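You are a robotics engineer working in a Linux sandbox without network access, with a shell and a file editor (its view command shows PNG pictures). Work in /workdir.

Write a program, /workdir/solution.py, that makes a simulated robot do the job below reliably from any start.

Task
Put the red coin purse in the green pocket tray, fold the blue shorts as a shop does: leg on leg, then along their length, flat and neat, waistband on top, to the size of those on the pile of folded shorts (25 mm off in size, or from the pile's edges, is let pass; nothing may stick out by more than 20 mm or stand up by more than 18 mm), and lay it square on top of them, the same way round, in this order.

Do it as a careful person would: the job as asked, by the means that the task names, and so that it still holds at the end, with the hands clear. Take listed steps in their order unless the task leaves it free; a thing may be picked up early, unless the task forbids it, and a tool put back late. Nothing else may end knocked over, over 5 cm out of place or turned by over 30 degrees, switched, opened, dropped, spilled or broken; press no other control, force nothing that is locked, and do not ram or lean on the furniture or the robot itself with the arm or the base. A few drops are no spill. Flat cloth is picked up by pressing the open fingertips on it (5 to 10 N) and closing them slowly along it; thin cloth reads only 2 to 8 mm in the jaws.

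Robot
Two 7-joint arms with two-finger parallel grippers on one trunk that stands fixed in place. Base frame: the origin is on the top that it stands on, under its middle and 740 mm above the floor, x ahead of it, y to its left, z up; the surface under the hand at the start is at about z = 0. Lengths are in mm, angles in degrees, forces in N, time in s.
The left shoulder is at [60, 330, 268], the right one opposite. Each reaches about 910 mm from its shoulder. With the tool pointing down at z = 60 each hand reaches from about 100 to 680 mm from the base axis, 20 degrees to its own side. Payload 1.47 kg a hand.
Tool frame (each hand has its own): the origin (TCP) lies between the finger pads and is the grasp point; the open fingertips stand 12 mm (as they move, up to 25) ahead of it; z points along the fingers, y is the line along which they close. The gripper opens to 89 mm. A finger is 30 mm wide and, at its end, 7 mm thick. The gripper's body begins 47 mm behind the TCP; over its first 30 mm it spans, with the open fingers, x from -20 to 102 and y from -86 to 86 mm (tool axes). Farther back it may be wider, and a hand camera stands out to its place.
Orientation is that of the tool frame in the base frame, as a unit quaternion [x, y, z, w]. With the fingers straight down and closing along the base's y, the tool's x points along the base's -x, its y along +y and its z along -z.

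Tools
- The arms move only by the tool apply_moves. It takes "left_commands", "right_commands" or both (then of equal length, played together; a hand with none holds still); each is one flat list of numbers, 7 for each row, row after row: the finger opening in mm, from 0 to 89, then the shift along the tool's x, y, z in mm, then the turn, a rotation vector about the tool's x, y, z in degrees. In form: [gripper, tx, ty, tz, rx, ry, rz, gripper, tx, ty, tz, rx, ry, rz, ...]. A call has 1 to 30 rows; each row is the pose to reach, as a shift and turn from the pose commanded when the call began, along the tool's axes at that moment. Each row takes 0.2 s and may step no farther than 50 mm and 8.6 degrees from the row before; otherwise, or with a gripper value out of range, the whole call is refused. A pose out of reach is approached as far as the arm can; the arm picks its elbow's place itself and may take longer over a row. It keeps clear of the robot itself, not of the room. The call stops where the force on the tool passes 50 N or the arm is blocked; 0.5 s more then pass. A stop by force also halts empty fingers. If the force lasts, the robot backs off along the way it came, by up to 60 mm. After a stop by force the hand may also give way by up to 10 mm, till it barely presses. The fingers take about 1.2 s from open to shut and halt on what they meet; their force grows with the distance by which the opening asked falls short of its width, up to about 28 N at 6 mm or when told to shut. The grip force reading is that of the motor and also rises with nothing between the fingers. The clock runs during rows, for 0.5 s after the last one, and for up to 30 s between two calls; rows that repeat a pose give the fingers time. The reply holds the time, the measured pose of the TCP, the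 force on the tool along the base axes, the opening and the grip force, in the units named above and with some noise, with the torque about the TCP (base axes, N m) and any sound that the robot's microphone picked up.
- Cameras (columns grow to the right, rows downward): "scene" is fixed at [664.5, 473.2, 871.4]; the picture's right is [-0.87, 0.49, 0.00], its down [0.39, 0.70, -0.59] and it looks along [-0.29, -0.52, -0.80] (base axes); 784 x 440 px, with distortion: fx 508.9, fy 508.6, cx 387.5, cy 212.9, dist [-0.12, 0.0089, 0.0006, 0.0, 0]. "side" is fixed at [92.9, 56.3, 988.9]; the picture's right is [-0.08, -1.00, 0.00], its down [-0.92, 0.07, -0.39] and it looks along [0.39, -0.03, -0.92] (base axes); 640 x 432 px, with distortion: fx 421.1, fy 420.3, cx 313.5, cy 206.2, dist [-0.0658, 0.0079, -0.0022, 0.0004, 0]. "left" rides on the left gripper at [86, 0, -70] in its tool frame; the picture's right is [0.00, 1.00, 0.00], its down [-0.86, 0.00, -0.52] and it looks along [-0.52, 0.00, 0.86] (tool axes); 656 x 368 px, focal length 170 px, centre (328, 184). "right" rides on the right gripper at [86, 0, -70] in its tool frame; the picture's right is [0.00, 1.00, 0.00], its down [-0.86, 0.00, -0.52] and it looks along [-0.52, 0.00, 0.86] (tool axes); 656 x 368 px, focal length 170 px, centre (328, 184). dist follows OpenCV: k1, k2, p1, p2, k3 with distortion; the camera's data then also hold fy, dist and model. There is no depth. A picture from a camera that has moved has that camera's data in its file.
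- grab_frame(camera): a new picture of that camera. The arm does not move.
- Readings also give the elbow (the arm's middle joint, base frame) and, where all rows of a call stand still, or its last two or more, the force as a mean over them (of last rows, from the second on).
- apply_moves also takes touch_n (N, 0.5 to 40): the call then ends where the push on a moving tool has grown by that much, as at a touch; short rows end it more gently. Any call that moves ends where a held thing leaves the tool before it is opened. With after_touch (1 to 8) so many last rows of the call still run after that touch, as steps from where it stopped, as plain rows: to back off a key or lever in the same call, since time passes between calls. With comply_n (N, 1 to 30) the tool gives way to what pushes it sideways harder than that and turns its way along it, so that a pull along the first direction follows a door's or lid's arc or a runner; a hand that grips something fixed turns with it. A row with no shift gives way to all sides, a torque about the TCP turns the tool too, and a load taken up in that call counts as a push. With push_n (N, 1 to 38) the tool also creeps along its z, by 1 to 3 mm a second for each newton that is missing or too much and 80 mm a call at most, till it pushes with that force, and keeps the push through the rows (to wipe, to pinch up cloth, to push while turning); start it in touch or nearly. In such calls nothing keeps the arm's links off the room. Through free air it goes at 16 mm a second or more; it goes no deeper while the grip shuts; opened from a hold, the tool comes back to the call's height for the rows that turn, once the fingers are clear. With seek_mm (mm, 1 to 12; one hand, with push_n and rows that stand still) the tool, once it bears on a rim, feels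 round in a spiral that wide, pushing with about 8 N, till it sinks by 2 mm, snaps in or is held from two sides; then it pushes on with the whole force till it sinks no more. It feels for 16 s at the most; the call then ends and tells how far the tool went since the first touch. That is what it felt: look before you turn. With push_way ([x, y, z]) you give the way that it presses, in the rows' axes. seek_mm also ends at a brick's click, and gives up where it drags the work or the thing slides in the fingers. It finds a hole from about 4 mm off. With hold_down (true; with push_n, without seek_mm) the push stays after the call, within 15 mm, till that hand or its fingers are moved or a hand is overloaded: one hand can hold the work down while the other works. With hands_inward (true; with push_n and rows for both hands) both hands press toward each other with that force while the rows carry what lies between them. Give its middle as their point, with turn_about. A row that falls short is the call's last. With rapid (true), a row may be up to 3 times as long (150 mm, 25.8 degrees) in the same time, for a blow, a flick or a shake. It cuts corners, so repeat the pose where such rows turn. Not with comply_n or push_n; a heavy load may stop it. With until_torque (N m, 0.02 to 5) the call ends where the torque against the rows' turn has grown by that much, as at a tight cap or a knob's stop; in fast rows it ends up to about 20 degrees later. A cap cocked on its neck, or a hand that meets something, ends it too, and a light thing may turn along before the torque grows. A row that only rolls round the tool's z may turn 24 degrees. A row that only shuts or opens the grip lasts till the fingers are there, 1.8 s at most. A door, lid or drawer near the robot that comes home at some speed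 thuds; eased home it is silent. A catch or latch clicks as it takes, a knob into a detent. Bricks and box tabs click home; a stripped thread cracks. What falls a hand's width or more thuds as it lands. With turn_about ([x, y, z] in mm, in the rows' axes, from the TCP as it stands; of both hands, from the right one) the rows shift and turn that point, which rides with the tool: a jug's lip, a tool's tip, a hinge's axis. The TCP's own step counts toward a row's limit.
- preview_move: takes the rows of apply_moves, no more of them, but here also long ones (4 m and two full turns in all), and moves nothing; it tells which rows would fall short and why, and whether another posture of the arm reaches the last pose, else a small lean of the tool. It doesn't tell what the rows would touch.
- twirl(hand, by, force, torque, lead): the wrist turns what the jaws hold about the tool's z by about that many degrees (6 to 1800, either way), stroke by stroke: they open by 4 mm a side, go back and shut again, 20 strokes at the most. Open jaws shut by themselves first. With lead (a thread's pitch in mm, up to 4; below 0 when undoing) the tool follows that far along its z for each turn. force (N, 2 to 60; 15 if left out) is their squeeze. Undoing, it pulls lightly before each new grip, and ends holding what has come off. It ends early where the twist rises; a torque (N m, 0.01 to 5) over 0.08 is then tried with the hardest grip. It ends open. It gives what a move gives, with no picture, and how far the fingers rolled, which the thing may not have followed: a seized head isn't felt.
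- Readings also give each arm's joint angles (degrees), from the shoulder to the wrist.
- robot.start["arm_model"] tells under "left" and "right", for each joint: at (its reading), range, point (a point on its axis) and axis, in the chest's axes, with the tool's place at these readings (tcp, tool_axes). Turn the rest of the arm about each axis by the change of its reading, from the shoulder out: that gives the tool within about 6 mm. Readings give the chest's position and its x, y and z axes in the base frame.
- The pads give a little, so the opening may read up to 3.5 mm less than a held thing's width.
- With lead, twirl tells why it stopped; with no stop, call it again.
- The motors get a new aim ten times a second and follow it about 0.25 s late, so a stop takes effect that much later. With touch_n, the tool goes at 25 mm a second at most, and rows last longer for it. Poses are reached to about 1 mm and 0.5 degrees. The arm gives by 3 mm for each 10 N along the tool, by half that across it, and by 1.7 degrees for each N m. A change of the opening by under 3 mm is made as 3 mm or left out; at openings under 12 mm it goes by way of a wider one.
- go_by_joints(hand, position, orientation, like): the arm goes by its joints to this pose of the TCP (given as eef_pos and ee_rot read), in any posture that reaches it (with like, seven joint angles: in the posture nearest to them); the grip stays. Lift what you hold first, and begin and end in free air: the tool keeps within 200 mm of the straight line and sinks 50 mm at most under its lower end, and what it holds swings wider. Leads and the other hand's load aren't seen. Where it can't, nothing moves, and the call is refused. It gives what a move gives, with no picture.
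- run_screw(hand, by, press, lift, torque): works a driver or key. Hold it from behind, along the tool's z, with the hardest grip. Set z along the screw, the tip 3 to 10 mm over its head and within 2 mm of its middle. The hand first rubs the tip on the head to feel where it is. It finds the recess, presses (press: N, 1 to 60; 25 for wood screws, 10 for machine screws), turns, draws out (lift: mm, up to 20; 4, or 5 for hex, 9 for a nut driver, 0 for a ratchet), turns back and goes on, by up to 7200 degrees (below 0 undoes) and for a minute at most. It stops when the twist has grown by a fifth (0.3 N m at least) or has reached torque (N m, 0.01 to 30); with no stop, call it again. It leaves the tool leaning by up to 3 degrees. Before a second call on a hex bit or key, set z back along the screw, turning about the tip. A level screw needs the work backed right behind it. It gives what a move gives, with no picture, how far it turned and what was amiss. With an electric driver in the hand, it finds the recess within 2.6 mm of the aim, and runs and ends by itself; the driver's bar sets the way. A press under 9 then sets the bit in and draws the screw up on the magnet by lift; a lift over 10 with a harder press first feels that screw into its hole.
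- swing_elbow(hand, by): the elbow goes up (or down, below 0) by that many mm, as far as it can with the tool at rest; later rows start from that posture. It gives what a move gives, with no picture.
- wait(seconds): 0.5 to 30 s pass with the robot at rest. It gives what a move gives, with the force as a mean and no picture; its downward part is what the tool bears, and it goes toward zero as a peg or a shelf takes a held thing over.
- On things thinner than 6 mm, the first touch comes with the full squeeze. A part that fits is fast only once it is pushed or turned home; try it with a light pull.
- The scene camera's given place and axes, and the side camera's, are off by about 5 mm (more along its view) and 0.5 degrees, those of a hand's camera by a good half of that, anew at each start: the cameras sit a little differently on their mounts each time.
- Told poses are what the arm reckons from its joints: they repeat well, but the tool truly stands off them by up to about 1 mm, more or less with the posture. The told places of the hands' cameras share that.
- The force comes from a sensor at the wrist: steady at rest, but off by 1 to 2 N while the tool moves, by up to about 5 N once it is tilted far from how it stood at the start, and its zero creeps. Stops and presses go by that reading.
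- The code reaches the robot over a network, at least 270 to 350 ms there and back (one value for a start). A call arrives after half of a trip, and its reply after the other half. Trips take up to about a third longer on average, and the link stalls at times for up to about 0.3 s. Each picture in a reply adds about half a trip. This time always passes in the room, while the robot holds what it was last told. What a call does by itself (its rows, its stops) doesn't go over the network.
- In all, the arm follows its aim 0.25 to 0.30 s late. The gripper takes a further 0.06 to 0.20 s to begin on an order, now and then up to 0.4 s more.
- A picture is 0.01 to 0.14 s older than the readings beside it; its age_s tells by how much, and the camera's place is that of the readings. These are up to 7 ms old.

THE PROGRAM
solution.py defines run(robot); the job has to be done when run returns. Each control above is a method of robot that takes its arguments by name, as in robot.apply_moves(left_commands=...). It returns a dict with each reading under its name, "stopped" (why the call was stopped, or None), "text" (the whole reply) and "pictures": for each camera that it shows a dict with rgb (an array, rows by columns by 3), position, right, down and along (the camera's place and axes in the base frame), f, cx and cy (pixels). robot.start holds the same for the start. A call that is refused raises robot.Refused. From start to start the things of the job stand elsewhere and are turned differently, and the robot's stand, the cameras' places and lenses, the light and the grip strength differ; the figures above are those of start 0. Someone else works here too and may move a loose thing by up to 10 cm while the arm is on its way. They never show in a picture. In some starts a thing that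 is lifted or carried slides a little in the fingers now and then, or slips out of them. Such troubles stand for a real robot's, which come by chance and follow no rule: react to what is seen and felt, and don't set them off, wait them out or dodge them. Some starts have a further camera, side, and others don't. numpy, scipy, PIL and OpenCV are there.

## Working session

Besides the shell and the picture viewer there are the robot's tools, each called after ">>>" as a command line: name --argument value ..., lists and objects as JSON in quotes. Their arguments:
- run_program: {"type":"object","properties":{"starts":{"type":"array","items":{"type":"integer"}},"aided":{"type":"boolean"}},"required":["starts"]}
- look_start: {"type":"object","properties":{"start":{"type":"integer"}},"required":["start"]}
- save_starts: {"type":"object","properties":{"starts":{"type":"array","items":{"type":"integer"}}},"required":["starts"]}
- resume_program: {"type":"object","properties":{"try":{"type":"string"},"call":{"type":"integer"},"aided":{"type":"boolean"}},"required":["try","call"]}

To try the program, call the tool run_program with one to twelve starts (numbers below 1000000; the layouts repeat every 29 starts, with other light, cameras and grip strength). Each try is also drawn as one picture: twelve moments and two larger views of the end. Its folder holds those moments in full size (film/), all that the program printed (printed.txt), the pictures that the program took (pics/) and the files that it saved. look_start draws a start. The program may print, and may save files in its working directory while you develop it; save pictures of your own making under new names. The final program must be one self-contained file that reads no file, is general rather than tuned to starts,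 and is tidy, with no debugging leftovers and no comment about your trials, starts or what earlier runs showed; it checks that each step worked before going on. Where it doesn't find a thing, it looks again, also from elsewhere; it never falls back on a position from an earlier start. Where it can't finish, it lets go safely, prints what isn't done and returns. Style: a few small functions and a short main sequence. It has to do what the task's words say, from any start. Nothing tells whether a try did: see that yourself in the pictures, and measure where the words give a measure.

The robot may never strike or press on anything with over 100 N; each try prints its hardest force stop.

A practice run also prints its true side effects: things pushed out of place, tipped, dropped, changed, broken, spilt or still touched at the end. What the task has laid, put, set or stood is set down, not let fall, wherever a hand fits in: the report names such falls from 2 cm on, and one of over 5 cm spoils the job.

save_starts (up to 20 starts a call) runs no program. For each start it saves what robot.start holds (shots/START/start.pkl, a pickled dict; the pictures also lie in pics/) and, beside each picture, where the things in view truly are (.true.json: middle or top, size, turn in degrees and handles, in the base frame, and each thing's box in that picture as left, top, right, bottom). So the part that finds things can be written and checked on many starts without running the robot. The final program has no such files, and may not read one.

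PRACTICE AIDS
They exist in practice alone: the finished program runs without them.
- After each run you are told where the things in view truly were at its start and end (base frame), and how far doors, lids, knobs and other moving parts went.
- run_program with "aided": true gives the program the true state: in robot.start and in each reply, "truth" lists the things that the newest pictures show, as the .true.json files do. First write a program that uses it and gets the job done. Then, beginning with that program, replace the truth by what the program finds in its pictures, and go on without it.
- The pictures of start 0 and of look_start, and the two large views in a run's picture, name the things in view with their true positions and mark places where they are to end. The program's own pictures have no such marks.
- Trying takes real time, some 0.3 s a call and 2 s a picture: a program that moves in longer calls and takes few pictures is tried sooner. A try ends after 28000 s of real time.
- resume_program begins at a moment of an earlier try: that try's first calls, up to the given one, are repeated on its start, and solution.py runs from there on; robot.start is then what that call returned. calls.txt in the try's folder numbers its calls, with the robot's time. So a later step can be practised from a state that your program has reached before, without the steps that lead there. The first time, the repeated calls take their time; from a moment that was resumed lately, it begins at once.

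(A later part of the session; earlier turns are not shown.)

View /workdir/dev/a.png

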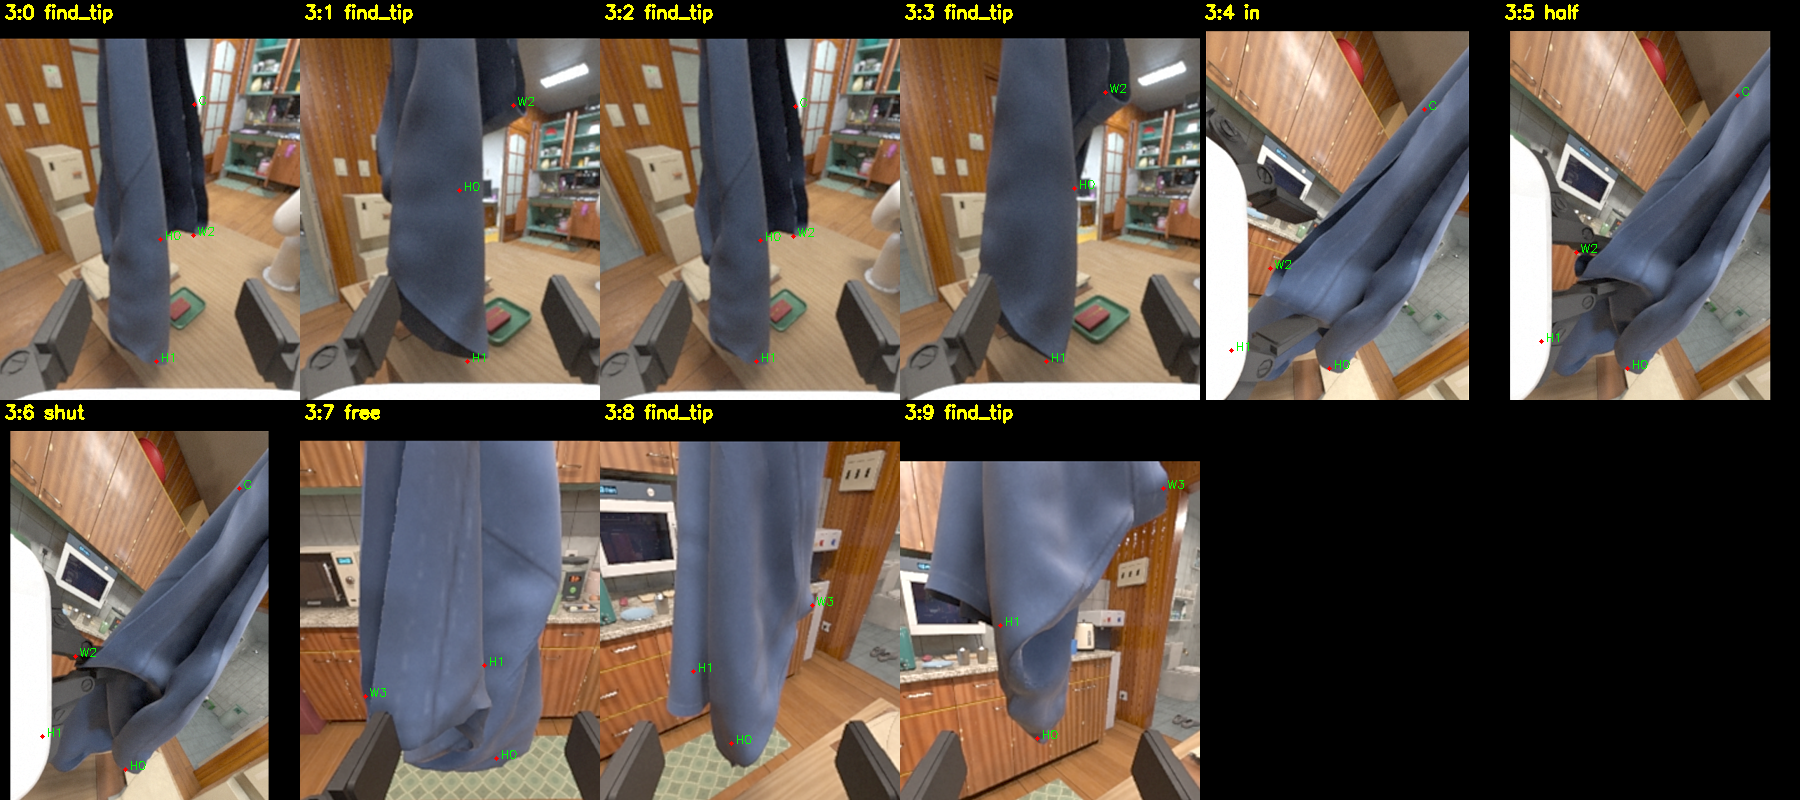

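```bash
cd /workdir; ls; ls src dev runs; wc -l src/*.py dev/*.py; cat src/mk; cat src/a_base.py
```

```text
dev
pics
runs
shots
solution.py
src
start0
dev:
S.py
a.png
b.png
e1.py
e10.py
e11.py
e12.py
e13.py
e14.py
e15.py
e16.py
e17.py
e18.py
e19.py
e2.py
e20.py
e21.py
e22.py
e23.py
e3.py
e4.py
e5.py
e6.py
e7.py
e8.py
e9.py
f0.py
kin.py
lib0.py
m1.py
m10.py
m11.py
m2.py
m3.py
m4.py
m5.py
m6.py
m7.py
m8.py
m9.py
r.sh
t.py
t1.py
t2.py
t3.py
tv.py
util.py
v.py
w.py
z.py

runs:
003_start0
004_start14
004_start3
004_start4
004_start5
005_start14
005_start3
005_start4
005_start5
005_start6
005_start7
006_start4
007_start4
008_start4
009_start1
009_start10
009_start12
009_start14
009_start16
009_start17
009_start23
009_start3
009_start4
009_start5
009_start6
009_start7
010_start4
011_start4
012_start4
013_start4
014_start4
015_start4
016_start4
017_start4
018_start4
019_start4
020_start4
021_start4
022_start4
023_start4
024_start4
025_start4
026_start4
027_start0
027_start1
027_start12
027_start16
027_start17
027_start18
027_start2
027_start20
027_start27
027_start3
027_start6
027_start9
028_start3

src:
a_base.py
b_find.py
c_corner.py
dbg.py
ed.py
mk
x1.py
x2.py
  313 src/a_base.py
  119 src/b_find.py
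  150 src/c_corner.py
   53 src/dbg.py
    7 src/ed.py
   25 src/x1.py
   15 src/x2.py
    5 dev/S.py
   21 dev/e1.py
   13 dev/e10.py
   11 dev/e11.py
   12 dev/e12.py
   14 dev/e13.py
    6 dev/e14.py
    5 dev/e15.py
    7 dev/e16.py
   10 dev/e17.py
   10 dev/e18.py
    9 dev/e19.py
   20 dev/e2.py
    7 dev/e20.py
   16 dev/e21.py
   12 dev/e22.py
   15 dev/e23.py
   26 dev/e3.py
   13 dev/e4.py
   24 dev/e5.py
    6 dev/e6.py
   19 dev/e7.py
   13 dev/e8.py
   12 dev/e9.py
   20 dev/f0.py
   14 dev/kin.py
  126 dev/lib0.py
   12 dev/m1.py
    9 dev/m10.py
   21 dev/m11.py
   12 dev/m2.py
   13 dev/m3.py
   11 dev/m4.py
    7 dev/m5.py
   21 dev/m6.py
   12 dev/m7.py
   18 dev/m8.py
   15 dev/m9.py
    4 dev/t.py
   14 dev/t1.py
    9 dev/t2.py
    6 dev/t3.py
   12 dev/tv.py
   46 dev/util.py
   13 dev/v.py
   32 dev/w.py
   10 dev/z.py
 1445 total
#!/bin/bash
# mk [experiment] : builds solution.py with the development logger
cd /workdir/src; cat [a-h]_*.py $1 dbg.py > ../solution.py; python3 -m py_compile ../solution.py && rm -rf ../__pycache__ ../dev/a.png
"""Puts the purse in the tray, folds the shorts as a shop does and lays them on the pile.

Lengths are in mm, angles in degrees and places in the base frame.
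"""
from collections import namedtuple
from itertools import product

import cv2
import numpy as np
from scipy import ndimage
from scipy.spatial.transform import Rotation

HANDS = ("left", "right")
OTHER = {"left": "right", "right": "left"}
SIDE = {"left": 1, "right": -1}
UP = np.array([0.0, 0.0, 1.0])
OPEN, SHUT = 89, 0
TIP = 24                                  # shut fingertips, ahead of the TCP
CAMERA = np.array([86.0, 0.0, -70.0])     # hand camera in the tool frame
CAMERA_LEAN = 31                          # angle between its view and the fingers

Pose = namedtuple("Pose", "at rot grip", defaults=(None, None, None))   # None: as before
Blob = namedtuple("Blob", "at size yaw outline whole")                  # yaw of the long side


class Trouble(Exception):
    """A step did not work."""


# ---------------------------------------------------------------- geometry

def vec(*xyz):
    return np.array(xyz, float)


def norm(v):
    return np.linalg.norm(v, axis=-1)


def flat(v):
    return v * [1, 1, 0]


def toward(yaw):
    return vec(np.cos(np.radians(yaw)), np.sin(np.radians(yaw)), 0)


def heading(v):
    return float(np.degrees(np.arctan2(v[1], v[0])))


def wrap(angle, period=360):
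    return (angle + period / 2) % period - period / 2


def spin(axis, angle):
    return Rotation.from_rotvec(np.asarray(axis, float) * angle, degrees=True)


def tool(yaw, tilt=0, roll=0):
    """Fingers leaning from straight down toward yaw; unrolled, the camera is ahead of them."""
    return spin(UP, yaw) * spin([0, 1, 0], -tilt) * spin([1, 0, 0], 180) * spin(UP, roll)


# ---------------------------------------------------------------- motion

class Arm:
    """Kinematics of one arm, for choosing poses and postures that it can reach."""

    def __init__(self, start, hand):
        model = {key: np.array(value) for key, value in start["arm_model"][hand].items()}
        self.zero, self.axes, self.tool_axes = model["at"], model["axis"], model["tool_axes"].T
        self.low, self.high = model["range"].T
        self.points = model["point"] + start["chest position"]
        self.tcp = model["tcp"] + start["chest position"]
        self.shoulder, self.side = self.points[0], SIDE[hand]

    def forward(self, angles):
        rot, shift = np.tile(np.eye(3), (len(angles), 1, 1)), np.zeros((len(angles), 3))
        joints, axes = [], []
        for point, axis, turn in zip(self.points, self.axes, (angles - self.zero).T):
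            joints.append(rot @ point + shift)
            axes.append(rot @ axis)
            rot = rot @ Rotation.from_rotvec(np.outer(turn, axis), degrees=True).as_matrix()
            shift = joints[-1] - rot @ point
        return rot @ self.tcp + shift, rot @ self.tool_axes, np.stack(joints, 1), np.stack(axes, 1)

    def solve(self, angles, at, rot):
        """Joint angles near the given ones for each pose, and how badly each one fits."""
        ease = vec(1, 1, 0.5, 1, 1, 1, 2)
        for _ in range(35):
            tcp, now, joints, axes = self.forward(angles)
            twist = Rotation.from_matrix(rot @ now.transpose(0, 2, 1)).as_rotvec()
            error = np.hstack([(at - tcp) / 300, twist])
            jac = np.dstack([np.cross(axes, tcp[:, None] - joints) / 300, axes]) * ease[:, None]
            pull = np.linalg.solve(jac.transpose(0, 2, 1) @ jac + 3e-3 * np.eye(6), error[..., None])
            step = ease * (jac @ pull)[..., 0]
            step /= np.maximum(1, 2.5 * np.abs(step).max(1, keepdims=True))
            angles = np.clip(angles + np.degrees(step), self.low, self.high)
        return angles, 5000 * np.maximum(norm(error) - 0.005, 0) + self.strain(angles, at, rot, joints)

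    def strain(self, angles, at, rot, joints):
        """A cost that grows near joint limits, the table, the arms' feet and the trunk."""
        elbow, wrist = joints[:, 3], joints[:, 5]
        parts = np.stack([elbow, (elbow + wrist) / 2, wrist, joints[:, 6],
                          at + rot @ vec(0, 0, -130), at + rot @ vec(50, 0, -90)], 1)
        cost = 2 * np.maximum(80 - parts[..., 2], 0).max(1)
        for foot, top, room in ((self.shoulder, 280, 150), (self.shoulder * [1, -1, 1], 600, 180),
                                (vec(0, 0, 0), 1000, 140)):
            gap = np.hypot(norm(flat(parts - foot)), np.maximum(parts[..., 2] - top, 0))
            cost += np.maximum(room - gap, 0).max(1)
        slack = np.minimum(angles - self.low, self.high - angles)
        cost += np.maximum(vec(15, 35, 15, 8, 25, 15, 20) - slack, 0).sum(1)
        return cost + 0.05 * np.abs(angles[:, 2] + 15 * self.side) + 0.02 * np.abs(angles[:, 4])

    def rate(self, ways):
        """For lists of poses, all equally long: the cost of each and its best first posture."""
        seeds = []
        for way in ways:
            bearing = self.axes[0, 2] * heading(way[0].at - way[0].rot.apply([0, 0, 250]) - self.shoulder)
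            seeds += [[bearing - 0.6 * upper, -30, upper, 120, fore, 60, 0]
                      for upper in (-45, 0, 45) for fore in (-70, 0, 70)]
        angles, worst, first = np.array(seeds), 0, None
        for poses in zip(*ways):
            angles, cost = self.solve(angles, np.repeat([p.at for p in poses], 9, 0),
                                      np.repeat([p.rot.as_matrix() for p in poses], 9, 0))
            worst, first = np.maximum(worst, cost), angles if first is None else first
        best = worst.reshape(-1, 9).argmin(1) + 9 * np.arange(len(ways))
        return worst[best], first[best]


def between(a, b, share):
    turn = Rotation.from_rotvec((a.rot.inv() * b.rot).as_rotvec() * share)
    return Pose(a.at + share * (b.at - a.at), a.rot * turn, a.grip + share * (b.grip - a.grip))


def smoothed(path, rows):
    """The path as a running mean, which keeps hanging cloth from swinging."""
    padded = path[:1] * (rows - 1) + path + path[-1:] * (rows - 1)
    spans = [padded[i:i + rows] for i in range(len(path) + rows - 1)]
    return [Pose(np.mean([p.at for p in span], 0), Rotation.concatenate([p.rot for p in span]).mean(),
                 span[-1].grip) for span in spans]


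class Rig:
    """The robot, moved by poses in the base frame."""

    def __init__(self, robot):
        self.robot, self.state = robot, robot.start
        self.arms = {hand: Arm(robot.start, hand) for hand in HANDS}
        self.grips = dict.fromkeys(HANDS, OPEN)

    def pose(self, hand):
        return Pose(vec(*self.state[hand + "_eef_pos"]), Rotation.from_quat(self.state[hand + "_ee_rot"]),
                    self.grips[hand])

    def opening(self, hand):
        return self.state[hand + "_opening"]

    def distance(self, hand, place):
        return norm(flat(place - self.arms[hand].shoulder))

    def bearing(self, hand, place):
        return heading(place - self.arms[hand].shoulder)

    def picture(self, camera):
        picture = self.robot.grab_frame(camera=camera)["pictures"][camera]
        return View(picture, self.opening(camera) if camera in HANDS else None)

    def wait(self, seconds):
        self.state = self.robot.wait(seconds=seconds)

    def paths(self, ways, step):
        """Rows for each hand, such that the hands pass their way points together."""
        paths = {hand: [self.pose(hand)] for hand in ways}
        for points in zip(*ways.values()):
            legs = [(path, path[-1], Pose(*(old if new is None else new for old, new in zip(path[-1], point))))
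                    for path, point in zip(paths.values(), points)]
            rows = 1 + int(max(max(norm(b.at - a.at) / step, np.degrees((a.rot.inv() * b.rot).magnitude()) / 8)
                               for _, a, b in legs))
            for path, a, b in legs:
                path += [between(a, b, (row + 1) / rows) for row in range(rows)]
        return paths

    def move_both(self, ways, step=45, calm=1, **feel):
        """Follows a list of poses for each hand; tells whether a touch ended the move."""
        paths = {hand: smoothed(path, calm)[1:] for hand, path in self.paths(ways, step).items()}
        while any(paths.values()):
            commands, aims = {}, {}
            for hand, path in paths.items():
                here, part, paths[hand] = self.pose(hand), path[:30], path[30:]
                rows = [[np.clip(p.grip, SHUT, OPEN), *here.rot.inv().apply(p.at - here.at),
                         *(here.rot.inv() * p.rot).as_rotvec(degrees=True)] for p in part]
                commands[hand + "_commands"] = np.round(rows, 3).ravel().tolist()
                aims[hand], self.grips[hand] = part[-1].at, part[-1].grip
            self.state = self.robot.apply_moves(**commands, **feel)
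            stop = self.state["stopped"]
            if stop and "touch_n" in feel and "force" in stop:
                return True
            if stop or ("push_n" not in feel and max(norm(self.pose(h).at - aims[h]) for h in aims) > 20):
                raise Trouble(stop or "a hand could not reach its place")
        return False

    def move(self, hand, *poses, **how):
        return self.move_both({hand: poses}, **how)

    def travel(self, hand, ways, costs=0):
        """Goes by the joints to the start of the easiest of these ways, and returns that way."""
        strain, postures = self.arms[hand].rate(ways)
        for i in [i for i in np.argsort(strain + costs) if strain[i] < 70][:8]:
            first = ways[i][0]
            try:
                self.state = self.robot.go_by_joints(hand=hand, position=first.at.tolist(),
                                                     orientation=first.rot.as_quat().tolist(),
                                                     like=postures[i].tolist())
            except self.robot.Refused:
                continue
            if norm(self.pose(hand).at - first.at) < 10:
                return ways[i]
        raise Trouble(f"the {hand} arm found no way")

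    def park(self, hand, yaw=10):
        at = flat(self.arms[hand].shoulder) + 330 * toward(yaw * SIDE[hand]) + 430 * UP
        if norm(self.pose(hand).at - at) > 20:
            self.travel(hand, [[Pose(at, tool(yaw * SIDE[hand], tilt))] for tilt in (35, 20)], [0, 20])

    def look(self, hand, place, height):
        """A picture from the hand's camera, taken as squarely above the place as it can be."""
        ways, costs, bearing = [], [], self.bearing(hand, place)
        for turn in (0, -45, 45, -90, 90):
            for back in (-80, 0, 80, 180):
                rot = tool(bearing + turn, CAMERA_LEAN - 8 + np.degrees(np.arctan2(back, height)))
                ways.append([Pose(place - back * toward(bearing + turn) + height * UP - rot.apply(CAMERA), rot)])
                costs.append(abs(turn) / 15 + abs(back) / 8)
        self.travel(hand, ways, costs)
        return self.picture(hand)


# ---------------------------------------------------------------- seeing

class View:
    """A picture with its camera's data. Colours are logarithms of red and blue over green."""

    def __init__(self, picture, opening=None):
        self.rgb, self.at = picture["rgb"], vec(*picture["position"])
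        self.axes = np.array([picture[name] for name in ("right", "down", "along")], float)
        self.focal = vec(picture["f"], picture.get("fy", picture["f"]))
        self.centre = vec(picture["cx"], picture["cy"])
        self.bend = (0, 0) if picture.get("dist") is None else picture["dist"][:2]
        red, self.light, blue = cv2.split(np.log(cv2.GaussianBlur(self.rgb.astype(np.float32), (0, 0), 0.8) + 6))
        self.red, self.blue = red - self.light, blue - self.light
        self.sight = np.ones_like(red)
        if opening is not None:
            self.hide_gripper(opening / 2)

    def hide_gripper(self, gap):
        tip, rot = TIP - 11 * (2 * gap / OPEN) ** 2, spin([0, 1, 0], CAMERA_LEAN)
        finger = [(x, y, z) for x in (-17, 17) for y, z in ((gap - 1, tip), (gap + 9, tip), (gap + 18, -22),
                                                            (gap + 26, -45), (gap - 3, -45))]
        for side in (-1, 1):
            up, right, along = rot.apply(np.multiply(finger, [1, side, 1]) - CAMERA).T
            shadow = self.centre + self.focal * np.column_stack([right, -up]) / along[:, None]
            cv2.fillConvexPoly(self.sight, cv2.convexHull(shadow.astype(np.int32)), 0)
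        self.sight[int(0.88 * len(self.sight)):] = 0

    def pixels(self, points):
        seen = (points - self.at) @ self.axes.T
        xy = seen[..., :2] / np.maximum(seen[..., 2:], 1e-3)
        square = np.minimum((xy ** 2).sum(-1, keepdims=True), 1.6)
        return self.centre + self.focal * xy * (1 + square * (self.bend[0] + square * self.bend[1]))

    def sample(self, layer, points, outside=-1):
        where = np.clip(self.pixels(points), -9, 9999).astype(np.float32)
        return cv2.remap(layer, where, None, cv2.INTER_LINEAR, borderValue=outside)

    def match(self, colour):
        """Above zero where the picture shows this colour."""
        if colour == "red":
            return np.minimum(self.red + self.blue - 0.28, self.red - 0.35)
        if colour == "green":
            return np.minimum(-0.25 - self.red - self.blue, -self.red)
        if colour == "beige":
            return np.minimum(0.13 - np.abs(self.red - self.blue - 0.34), self.light - 4.3)
        return np.minimum(self.blue - 0.06, 0.1 - self.red)


def grid(middle, reach, cell, first=(1, 0, 0), second=(0, 1, 0)):
    """Points of a square patch of a plane, rows along the first axis."""
    steps = np.arange(-reach, reach + cell / 2, cell)
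    return middle + steps[:, None, None] * vec(*first) + steps[None, :, None] * vec(*second)


def outlines(mask, points, bridge=3):
    """Outlines of the patches in a mask over a grid, as points in space, largest first."""
    mask = cv2.morphologyEx(mask.astype(np.uint8), cv2.MORPH_CLOSE,
                            cv2.getStructuringElement(cv2.MORPH_ELLIPSE, (bridge, bridge)))
    found = cv2.findContours(mask, cv2.RETR_EXTERNAL, cv2.CHAIN_APPROX_NONE)[0]
    return [points[c[:, 0, 1], c[:, 0, 0]] for c in sorted(found, key=cv2.contourArea, reverse=True) if len(c) > 12]


def blobs(view, colour, points):
    """Patches of one colour on a level grid, each with its smallest rectangle."""
    cell, found = norm(points[0, 1] - points[0, 0]), []
    shown = (view.sample(view.match(colour), points) > 0) & (view.sample(view.sight, points) > 0.5)
    inner = ndimage.minimum_filter(view.sight, 9, mode="constant")
    for outline in outlines(shown, points, 2 * int(6 / cell) + 1):
        (x, y), size, yaw = cv2.minAreaRect(outline[:, :2].astype(np.float32))
        whole = view.sample(inner, outline[None]).min() > 0.5
        found.append(Blob(vec(x, y, outline[0, 2]), vec(max(size), min(size)), yaw + 90 * (size[0] < size[1]),
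                          outline, whole))
    return found
```

```bash
cd /workdir; cat src/b_find.py src/c_corner.py
```

```text
Thing = namedtuple("Thing", "name colour height least most")   # bounds of length and width
PURSE = Thing("purse", "red", 17, (60, 32), (125, 85))
TRAY = Thing("tray", "green", 19, (110, 80), (200, 160))
HEAP = Thing("shorts", "blue", 30, (150, 100), (800, 700))
PILE = Thing("pile", "beige", 38, (240, 200), (420, 380))


def sightings(view, thing, points):
    return [b for b in blobs(view, thing.colour, points) if (b.size > thing.least).all() and (b.size < thing.most).all()]


def locate(views, thing):
    """The rough place on which most views agree, or None."""
    table, best, place = grid(vec(350, 0, thing.height), 900, 4), 0.5, None
    for view in views:
        for blob in sightings(view, thing, table):
            patch = grid(blob.at, blob.size[1] / 4, 4)
            votes = sum(((v.sample(v.sight, patch) > 0.5) * ((v.sample(v.match(thing.colour), patch) > 0) - 0.3)).mean()
                        for v in views) + 0.2 * blob.whole
            if votes > best and blob.at[0] > -50:
                best, place = votes, blob.at
    return place


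def search(rig, thing):
    """Looks over the table from the parked hands, turning them further each time."""
    for yaw in (10, 45, -15):
        for hand in HANDS:
            rig.park(hand, yaw)
        place = locate([rig.picture(camera) for camera in rig.robot.start["pictures"]], thing)
        if place is not None:
            return place
    raise Trouble(f"the {thing.name} could not be found")


def measure(view, thing, near):
    """The thing as this view shows it near the given place, or None."""
    found = sightings(view, thing, grid(flat(near) + thing.height * UP, 300, 1))
    return min(found, key=lambda blob: norm(blob.at - near), default=None)


def inspect(rig, hand, thing, near, height):
    """Measures the thing from right above it; returns the measure and the view."""
    for _ in range(4):
        view = rig.look(hand, near, height)
        blob = measure(view, thing, near)
        if blob and blob.whole and norm(flat(blob.at - near)) < 0.25 * height:
            return blob, view
        near, height = blob.at if blob else search(rig, thing), height + 30
    raise Trouble(f"the {thing.name} could not be measured")


# ---------------------------------------------------------------- purse

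def grip_ways(rig, hand, purse, tray):
    """Ways over purse and tray that close across the purse and lay it along the tray."""
    ways, costs = [], []
    for yaw in (purse.yaw, purse.yaw + 180):
        for end in tray.yaw + np.arange(0, 360, 90):
            if abs(wrap(end - yaw)) < 100:
                ways.append([Pose(flat(purse.at) + 130 * UP, tool(yaw)), Pose(flat(purse.at) + 26 * UP, tool(yaw)),
                             Pose(flat(tray.at) + 130 * UP, tool(end)), Pose(flat(tray.at) + 26 * UP, tool(end))])
                costs.append(abs(wrap(end - yaw)) / 30 + abs(wrap(end - tray.yaw, 180)) / 15)
    return ways, costs


def pick_purse(rig, hand, purse, tray):
    """Takes the purse, following it if it has moved; returns the way on to the tray."""
    for _ in range(4):
        way = rig.travel(hand, *grip_ways(rig, hand, purse, tray))
        seen = measure(rig.picture(hand), PURSE, purse.at)
        if seen and seen.whole and norm(seen.at - purse.at) < 10 and abs(wrap(seen.yaw - purse.yaw, 180)) < 10:
            rig.move(hand, Pose(way[1].at + 25 * UP, grip=80))
            if not rig.move(hand, way[1], step=5, touch_n=6):
                rig.move(hand, Pose(grip=SHUT))
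                if 0.7 * purse.size[1] < rig.opening(hand) < 1.2 * purse.size[1]:
                    return way
            rig.move(hand, Pose(grip=OPEN), way[0])
        purse = inspect(rig, hand, PURSE, seen.at if seen else purse.at, 260)[0]
    raise Trouble("the purse could not be taken")


def lies_in(purse, tray):
    off = spin(UP, -tray.yaw).apply(purse.outline - tray.at)
    return (np.abs(off[:, :2]) < tray.size / 2 - 3).all()


def stow_purse(rig, purse_at, tray_at):
    """Puts the purse in the tray and looks that it lies there; returns the tray."""
    hand = min(HANDS, key=lambda h: sum(abs(rig.distance(h, at) - 430) ** 3 for at in (purse_at, tray_at)))
    rig.park(OTHER[hand])
    for _ in range(5):
        tray, view = inspect(rig, hand, TRAY, tray_at, 280)
        purse = measure(view, PURSE, tray.at)
        if purse and lies_in(purse, tray):
            return tray
        try:
            purse = inspect(rig, hand, PURSE, purse.at if purse else purse_at, 260)[0]
            way = pick_purse(rig, hand, purse, tray)
            rig.move(hand, way[0], Pose(way[2].at + 50 * UP, way[2].rot), step=35)
            tray = measure(rig.picture(hand), TRAY, tray.at) or tray
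            rig.move(hand, Pose(flat(tray.at) + 130 * UP), Pose(flat(tray.at) + 50 * UP))
            rig.move(hand, Pose(flat(tray.at) + 20 * UP), step=4, touch_n=3)
            rig.move(hand, Pose(grip=rig.opening(hand) + 16))
        except Trouble as trouble:
            print("Trying the purse again:", trouble)
            set_down(rig, hand)
        rig.move(hand, Pose(flat(rig.pose(hand).at) + 110 * UP), Pose(flat(rig.pose(hand).at) + 170 * UP, grip=OPEN))
        tray_at = tray.at
    raise Trouble("the purse is not in the tray")


def set_down(rig, hand):
    """Lowers what the hand still holds till it touches, and lets go."""
    if rig.grips[hand] == SHUT and rig.opening(hand) > 1.5:
        rig.move(hand, Pose(flat(rig.pose(hand).at) + 26 * UP), step=5, touch_n=4)
    rig.move(hand, Pose(grip=min(OPEN, rig.opening(hand) + 20)))


# ---------------------------------------------------------------- finding the waist

BAND = 40      # height of a waistband
Corner = namedtuple("Corner", "at before after flaw")   # its two edges as unit vectors


def edge(points):
    """Middle, direction and waviness of the line through these points."""
    middle = points.mean(0)
    _, spread, axes = np.linalg.svd(points - middle, full_matrices=False)
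    return middle, axes[0] * np.sign(axes[0] @ (points[-1] - points[0])), spread[1] / np.sqrt(len(points))


def meeting(lines):
    """The point nearest to lines given as point and direction, and its distance from each."""
    across = [np.eye(3) - np.outer(way, way) / (way @ way) for _, way in lines]
    at = np.linalg.lstsq(sum(across), sum(m @ p for m, (p, _) in zip(across, lines)), rcond=None)[0]
    return at, np.array([norm(m @ (at - p)) for m, (p, _) in zip(across, lines)])


def corners(outline, arm):
    """Corners that jut from an outline; flaw is least for sharp square ones with straight edges."""
    outline = ndimage.gaussian_filter1d(outline, 1.5, axis=0, mode="wrap")
    run = np.cumsum(norm(outline - np.roll(outline, 1, 0)))
    line = np.stack([np.interp(np.arange(run[-1]), run, c, period=run[-1]) for c in outline.T], 1)
    inside = np.cross(line - line[0], np.roll(line, -1, 0) - line[0]).sum(0)
    into, out = line - np.roll(line, arm // 2, 0), np.roll(line, -(arm // 2), 0) - line
    bend = np.degrees(np.arctan2(np.cross(into, out) @ inside / (norm(inside) + 1e-9), (into * out).sum(1)))
    found = []
    for i in np.flatnonzero((bend > 35) & (bend == ndimage.maximum_filter1d(bend, arm, mode="wrap"))):
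        a, b = (edge(line[(i + way * np.arange(4, arm)) % len(line)]) for way in (-1, 1))
        blunt = norm(meeting([a[:2], b[:2]])[0] - line[i])
        angle = np.degrees(np.arccos(np.clip(a[1] @ b[1], -1, 1)))
        found.append(Corner(line[i], a[1], b[1], blunt + 2 * (a[2] + b[2]) + abs(angle - 92) / 8))
    return sorted(found, key=lambda corner: corner.flaw)


def lying_corners(view, near):
    points = grid(flat(near) + 10 * UP, 400, 1)
    shown = (view.sample(view.match("blue"), points) > 0) & (view.sample(view.sight, points) > 0.5)
    inner = ndimage.minimum_filter(view.sight, 15, mode="constant")
    return [corner for outline in outlines(shown, points)[:1] for corner in corners(outline, 28)
            if view.sample(inner, corner.at[None, None])[0, 0] > 0.5]


def band_seam(view, corner, along, across):
    """How clearly the waistband's seam shows as a dark line beside the edge 'along' of a lying corner."""
    points = corner + np.arange(BAND - 10, BAND + 11)[:, None, None] * across + np.arange(6, 20)[:, None] * along
    light = view.sample(view.light, points).mean(1)
    return (np.minimum(light[:-8], light[8:]) - light[4:-4] - 0.2 * abs(light[0] - light[-1])).max()


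def pinch_pose(place, rot):
    """The pose in which the lowest part of the fingertips meets this place."""
    return Pose(place - rot.apply([-15 * np.clip(5 * rot.apply([1, 0, 0])[2], -1, 1), 0, TIP]), rot)


def pinch(rig, hand, pose, opening):
    """Presses the open fingertips on lying cloth and closes them along it."""
    rig.move(hand, Pose(pose.at + 50 * UP, pose.rot, opening), Pose(pose.at + 14 * UP), Pose())
    rig.move(hand, Pose(pose.at - 15 * UP), step=5, touch_n=4)
    rig.move(hand, Pose(), Pose(grip=opening / 2), Pose(grip=SHUT), push_n=7)


def pick_corner(rig, hand, corner, seam, band):
    """Pinches up a waist corner, if it still lies there, and lifts the shorts by it."""
    ways, costs = [], []
    for turn in (0, 25, -25, 180, 155, -155):
        for tilt in (45, 30, 0, -25):
            place = flat(corner.at) + (15 + abs(turn) / 30) * seam + 5 * band
            pose = pinch_pose(place, tool(heading(seam) + turn, tilt))
            ways.append([Pose(pose.at + 120 * UP, pose.rot), pose])
            costs.append(abs(wrap(turn, 180)) / 3 + abs(42 - tilt * np.cos(np.radians(turn))) / 2)
    above, pose = rig.travel(hand, ways, costs)
    if not any(norm(c.at - corner.at) < 15 for c in lying_corners(rig.picture(hand), corner.at)):
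        return False
    pinch(rig, hand, pose, 36)
    rig.move(hand, above)
    return True


def lift_shorts(rig, heap_at):
    """Takes the shorts from their heap by a waist corner; returns the hand that holds them."""
    hand = min(HANDS, key=lambda h: rig.distance(h, heap_at) + 100 * SIDE[h])
    rig.park(OTHER[hand])
    for _ in range(3):
        heap, view = inspect(rig, hand, HEAP, heap_at, 380)
        heap_at, rough = heap.at, lying_corners(view, heap.at)[0]
        view = rig.look(hand, rough.at, 270)
        corner = min(lying_corners(view, rough.at), key=lambda c: c.flaw + norm(c.at - rough.at) / 20)
        band, seam = max((corner.before, corner.after), (corner.after, corner.before),
                         key=lambda edges: band_seam(view, corner.at, *edges))
        if norm(corner.at - rough.at) < 25 and pick_corner(rig, hand, corner, seam, band):
            return hand
    raise Trouble("no corner of the shorts could be taken")


def hanging_tips(view, top, drop):
    """Sight lines to corners that jut from hanging cloth, about so far below its top."""
    points = grid(top - drop * UP, 260, 1, UP, toward(heading(top - view.at) + 90))
    shown = (view.sample(view.match("blue"), points) > 0) & (view.sample(view.sight, points) > 0.5)
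    inner, lines = ndimage.minimum_filter(view.sight, 9, mode="constant"), []
    for outline in outlines(shown, points)[:1]:
        for corner in corners(outline, 30):
            rise = (top - corner.at) / norm(top - corner.at)
            if (abs(top[2] - corner.at[2] - drop) < 70 and max(corner.before @ rise, corner.after @ rise) > 0.85
                    and view.sample(inner, corner.at[None, None])[0, 0] > 0.5):
                lines.append((view.at, corner.at - view.at))
    return lines


def side_view(place, yaw, rise, away=260):
    rot = tool(yaw, 98 - rise / 12)
    return Pose(place - away * toward(yaw) + rise * UP - rot.apply(CAMERA), rot, OPEN)


def find_tip(rig, hand, drop, yaw):
    """Where the free end of the hanging waistband is, seen from high and from low; or None."""
    top, sights = rig.pose(OTHER[hand]).at, []
    for rise in (170, -70):
        rig.move(hand, side_view(top - drop * UP, yaw, rise))
        sights.append(hanging_tips(rig.picture(hand), top, drop))
    best, tip = 20, None
    for lines in product(*sights):
        at, misses = meeting(lines)
        doubt = misses.max() + abs(norm(top - at) - drop) / 3
        if doubt < best and norm(flat(top - at)) < 150:
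            best, tip = doubt, at
    return tip


def present_tip(rig, hand, drop, wanted, aside):
    """Turns the hanging shorts till this hand can meet the waistband's free end at about the wanted yaw."""
    for guess in (-45, 90, 45, -180, 0):
        tip, top = find_tip(rig, hand, drop, wanted + aside), rig.pose(OTHER[hand])
        turn = guess if tip is None else wrap(wanted - heading(top.at - tip))
        if tip is not None and abs(turn) < 22:
            return tip, heading(top.at - tip)
        rig.move(OTHER[hand], *(Pose(rot=spin(UP, part * turn) * top.rot) for part in (0.5, 1)), calm=8)
    raise Trouble("the waistband's free end was not seen")


def enclose(rig, hand, place, rot):
    """Goes round the hanging cloth and slides the open fingers over its edge."""
    here, way = rig.pose(hand), toward(heading(rot.apply(UP)))
    aside = flat(here.at - place) / norm(flat(here.at - place)) - way
    halfway = between(here, Pose(place, rot, OPEN), 0.5).rot
    rig.move(hand, Pose(place + 110 * aside / norm(aside), halfway, OPEN), Pose(place - 65 * way, rot), Pose(place), step=30)
```

```bash
cd /workdir; cat src/dbg.py src/x1.py src/x2.py src/ed.py; cat dev/r.sh dev/S.py
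```

```text
# ================= development only =================
import json as _json, time as _time, traceback as _tb
_T0=_time.time(); TRUTH={}; RIG=[None]
def log(*a):
    f=lambda x: np.round(x).astype(int).tolist() if isinstance(x,np.ndarray) else round(x,2) if isinstance(x,float) else x
    with open('log.txt','a') as o: print(*[f(x) for x in a],file=o)
def cloth():
    t=TRUTH.get('blue shorts'); return np.array(t['own_corners']+[t['neck']]) if t else np.zeros((5,3))
class Spy:
    def __init__(s,r):
        s.r=r; s.start=dict(r.start); s.Refused=r.Refused; s.last=r.start; s.n=0; s.np=0; s.tag=''
        if 'arm_model' not in s.start: s.start['arm_model']=ARM_MODEL
        for t in r.start.get('truth') or []: TRUTH[t['name']]=t
    def __getattr__(s,name):
        def call(**kw):
            who=[f.name for f in _tb.extract_stack()[:-1] if f.name not in('move','move_both','<listcomp>','picture','travel','wait','pic')][-1]
            s.n+=1
            try: L=getattr(s.r,name)(**kw)
            except s.Refused as e:
                log(f'#{s.n} {who} REFUSED',str(e)[:80],kw.get('hand'),np.array(kw.get('position',[])),np.array(kw.get('like',[]))); raise
            for t in L.get('truth') or []: TRUTH[t['name']]=t
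            I=lambda v:' '.join('%.0f'%x for x in v)
            if name=='grab_frame':
                t=TRUTH.get('blue shorts')
                with open('piclog.txt','a') as f: print(_json.dumps({'cam':kw['camera'],'tag':s.tag or who,'truth':t,**{k:s.last[k] for h in HANDS for k in(h+'_eef_pos',h+'_ee_rot',h+'_opening')}}),file=f)
                log(f'#{s.n}   pic{s.np}',kw['camera'],s.tag or who,*((str(cloth().astype(int).tolist()).replace(', ',','),t['top_z']) if t else ())); s.np+=1; s.tag=''
            elif 'left_eef_pos' in L:
                s.last=L; hs=[h for h in HANDS if h+'_commands' in kw or kw.get('hand')==h]
                log(f"#{s.n} [{_time.time()-_T0:.0f}s t={L['time']:.0f}] {who}{'*' if name=='go_by_joints' else ''}",*[f"{h[0].upper()}({I(L[h+'_eef_pos'])}) o={L[h+'_opening']} F({I(L[h+'_ft_force'])}) q({I(L[h+'_joint angles'])})" for h in hs],(L['stopped'] or '')[:100])
                x=[l[:150] for l in L['text'].split('\n') if l and not l.startswith(('left_','right_','chest','time','stopped in','stops so')) and 'allow a turn' not in l]
                if x: log('      !',x)
            return L
        return call
def pic(rig,tag,*cams):
    for c in cams:
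        try: rig.robot.tag=tag; v=rig.picture(c)
        except rig.robot.Refused: v=None
    return v
def resume(robot):
    rig=Rig(robot)
    for h in HANDS: rig.grips[h]=0 if rig.opening(h)<12 else min(89,rig.opening(h))
    return rig
def variant(robot,n):
    return int(abs(robot.start['pictures']['scene']['position']).sum()*10+.5)%n
_run=run; _print=print
def print(*a,**k):
    _print(*a,**k)
    if not k: log('PRINT',*a)
def run(robot):
    try: _run(Spy(robot))
    except Exception as e: log('CRASH',_tb.format_exc()[-700:])
ARM_MODEL={'left': {'at': [60.6, -20.62, -21.25, 114.76, -7.37, 84.55, -138.79], 'range': [[-175.0, 175.0], [-116.0, 118.0], [-175.0, 175.0], [-3.0, 181.0], [-175.0, 175.0], [-95.0, 178.0], [-175.0, 175.0]], 'point': [[60.0, 330.0, 0.0], [60.0, 330.0, 0.0], [9.4, 419.9, 274.3], [48.4, 389.3, 291.5], [316.6, 167.0, 335.8], [316.6, 167.0, 335.8], [373.8, 116.8, 238.9]], 'axis': [[0.0, 0.0, -1.0], [0.8712, 0.4909, 0.0], [0.1729, -0.3068, -0.9359], [0.6454, 0.7531, -0.1277], [-0.748, 0.657, 0.0939], [0.6599, 0.7513, 0.0001], [-0.0008, 0.0006, 1.0]], 'slides': [False, False, False, False, False, False, False], 'tcp': [373.9, 116.7, 89.1], 'tool_axes': [[-1.0, 0.0015, -0.0008], [0.0015, 1.0, -0.0006], [0.0008, -0.0006, -1.0]]}, 'right': {'at': [62.43, -34.53, -24.76, 123.76, -13.71, 88.27, -137.92], 'range': [[-175.0, 175.0], [-116.0, 118.0], [-175.0, 175.0], [-3.0, 181.0], [-175.0, 175.0], [-95.0, 178.0], [-175.0, 175.0]], 'point': [[60.0, -330.0, 0.0], [60.0, -330.0, 0.0], [-16.9, -477.2, 241.4], [20.8, -452.6, 268.4], [289.0, -235.5, 333.5], [289.0, -235.5, 333.5], [345.5, -184.5, 236.5]], 'axis': [[0.0, 0.0, 1.0], [-0.8865, 0.4628, 0.0], [-0.2623, -0.5025, 0.8238], [-0.6453, 0.7261, 0.2374], [0.7423, 0.6694, -0.0298], [-0.6697, 0.7426, 0.0005],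 [0.0, 0.0007, -1.0]], 'slides': [False, False, False, False, False, False, False], 'tcp': [345.5, -184.4, 86.7], 'tool_axes': [[-1.0, 0.0005, 0.0], [0.0005, 1.0, 0.0007], [0.0, 0.0007, -1.0]]}}
def run(robot):
    rig=Rig(robot)
    views=[View(p,rig.opening(n) if n in HANDS else None) for n,p in robot.start['pictures'].items()]
    at={t:locate(views,t) for t in (PURSE,TRAY,HEAP,PILE)}
    at={t:search(rig,t) if p is None else p for t,p in at.items()}
    stow_purse(rig,at[PURSE],at[TRAY])
    h=min(HANDS,key=lambda h:rig.distance(h,at[PILE])); rig.park(OTHER[h])
    try:
        b,v=inspect(rig,h,PILE,at[PILE],380); log('pile',b.at,b.size,b.yaw)
    except Trouble as t: log('pile',t)
    h=lift_shorts(rig,at[HEAP]); o=OTHER[h]; m=SIDE[h]
    p=rig.pose(h).at; out=max(0,330-rig.distance(h,p))*toward(rig.bearing(h,p))
    rig.move(h,Pose(flat(p)+out+520*UP))
    H=vec(490,70*m,745)
    rig.move(h,Pose(H,tool(-5*m,75)),calm=6)
    tip,a=present_tip(rig,o,370); log('tip',tip,a,cloth()[2])
    enclose(rig,o,tip+toward(a)*14+UP*18,a); pic(rig,'in',o)
    rig.move(o,Pose(grip=SHUT)); pic(rig,'shut',o)
    rig.move_both({o:[Pose(vec(450,-150*m,590),tool(90*m,20))],h:[Pose(vec(450,150*m,590),tool(-70*m,45))]},calm=6)
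    pic(rig,'two','scene')
    H=vec(490,-70*m,745)
    rig.move_both({o:[Pose(vec(470,-150*m,690),tool(25*m,50,-100*m)),Pose(H,tool(15*m,80,-170*m))],h:[Pose(vec(450,90*m,500),tool(-50*m,60)),Pose(vec(430,-40*m,430),tool(-30*m,80))]},calm=6)
    pic(rig,'swap','scene')
    rig.move(h,Pose(grip=OPEN),Pose(vec(340,30*m,430)))
    tip=find_tip(rig,h,360); log('tip',tip,cloth()[3])
def dist(): c=cloth(); log('W3-C',norm(c[3]-c[4]),'C-W2',norm(c[2]-c[4]))
def run(robot):
    rig=resume(robot); h,o='right','left'
    rig.move(h,Pose(vec(530,-80,760),tool(-25,75)),calm=8)
    tip,a=present_tip(rig,o,375,-35,-55); log('tip',tip,a,cloth()[2]); dist()
    R=tool(a,90,50)
    enclose(rig,o,tip+toward(a)*16+UP*22,R); pic(rig,'in',o)
    rig.move(o,Pose(grip=25)); pic(rig,'half',o)
    rig.move(o,Pose(grip=SHUT)); pic(rig,'shut',o); dist(); log('W2 in tool',R.inv().apply(cloth()[2]-rig.pose(o).at))
    rig.move_both({o:[Pose(vec(470,150,600),tool(-40,70,100)),Pose(vec(500,130,720),tool(10,80,140)),Pose(vec(500,90,760),tool(40,85,175))],
                   h:[Pose(vec(470,-130,600),tool(30,65)),Pose(vec(460,-70,500),tool(40,75)),Pose(vec(450,40,440),tool(45,85))]},calm=6)
    rig.move(h,Pose(grip=OPEN),Pose(vec(390,-20,420))); pic(rig,'free',h); dist()
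    for y in (10,100):
        tip=find_tip(rig,h,375,y); log('tip',tip,cloth()[3]); dist()
        if y==10: rig.move(h,side_view(vec(500,90,385),50,0)); pic(rig,'on',h)
def sub(f,a,b):
    p='/workdir/src/'+f; s=open(p).read(); assert s.count(a)==1,(f,s.count(a),a); open(p,'w').write(s.replace(a,b))
def put(f,name,text):
    """replace the top-level def/class of that name"""
    import re
    p='/workdir/src/'+f; s=open(p).read(); m=re.search(r'^(def|class) '+name+r'\b.*?(?=^\S|\Z)',s,re.S|re.M); assert m,name
    open(p,'w').write(s[:m.start()]+(text.strip('\n')+'\n\n\n' if text else '')+s[m.end():])
#!/bin/bash
# r.sh ncols WxH cut [pics]: log + sheet of the newest run
cd /workdir/dev; r=$(ls ../runs | tail -1); sed -E 's/ \[[0-9]+s t=[0-9]+\]//; s/ F\(-?0 -?0 -?[012]\)//g' ../runs/$r/log.txt | cut -c1-${3:-170}; echo last $(tail -1 ../runs/$r/calls.txt); python3 w.py ${r%%_*} ${1:-5} ${2:-380x380} ${r##*start} ${4:-:}
import glob as _g
from w import *
for _f in sorted(_g.glob('/workdir/src/[a-h]_*.py')): exec(compile(open(_f).read(),_f,'exec'))
def view(f,o=89): return View(loadpic(f),o if f.endswith(("left.png","right.png")) else None)
def rgb(v,points): return v.sample(np.ascontiguousarray(v.rgb[:,:,::-1]),points,0)
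```

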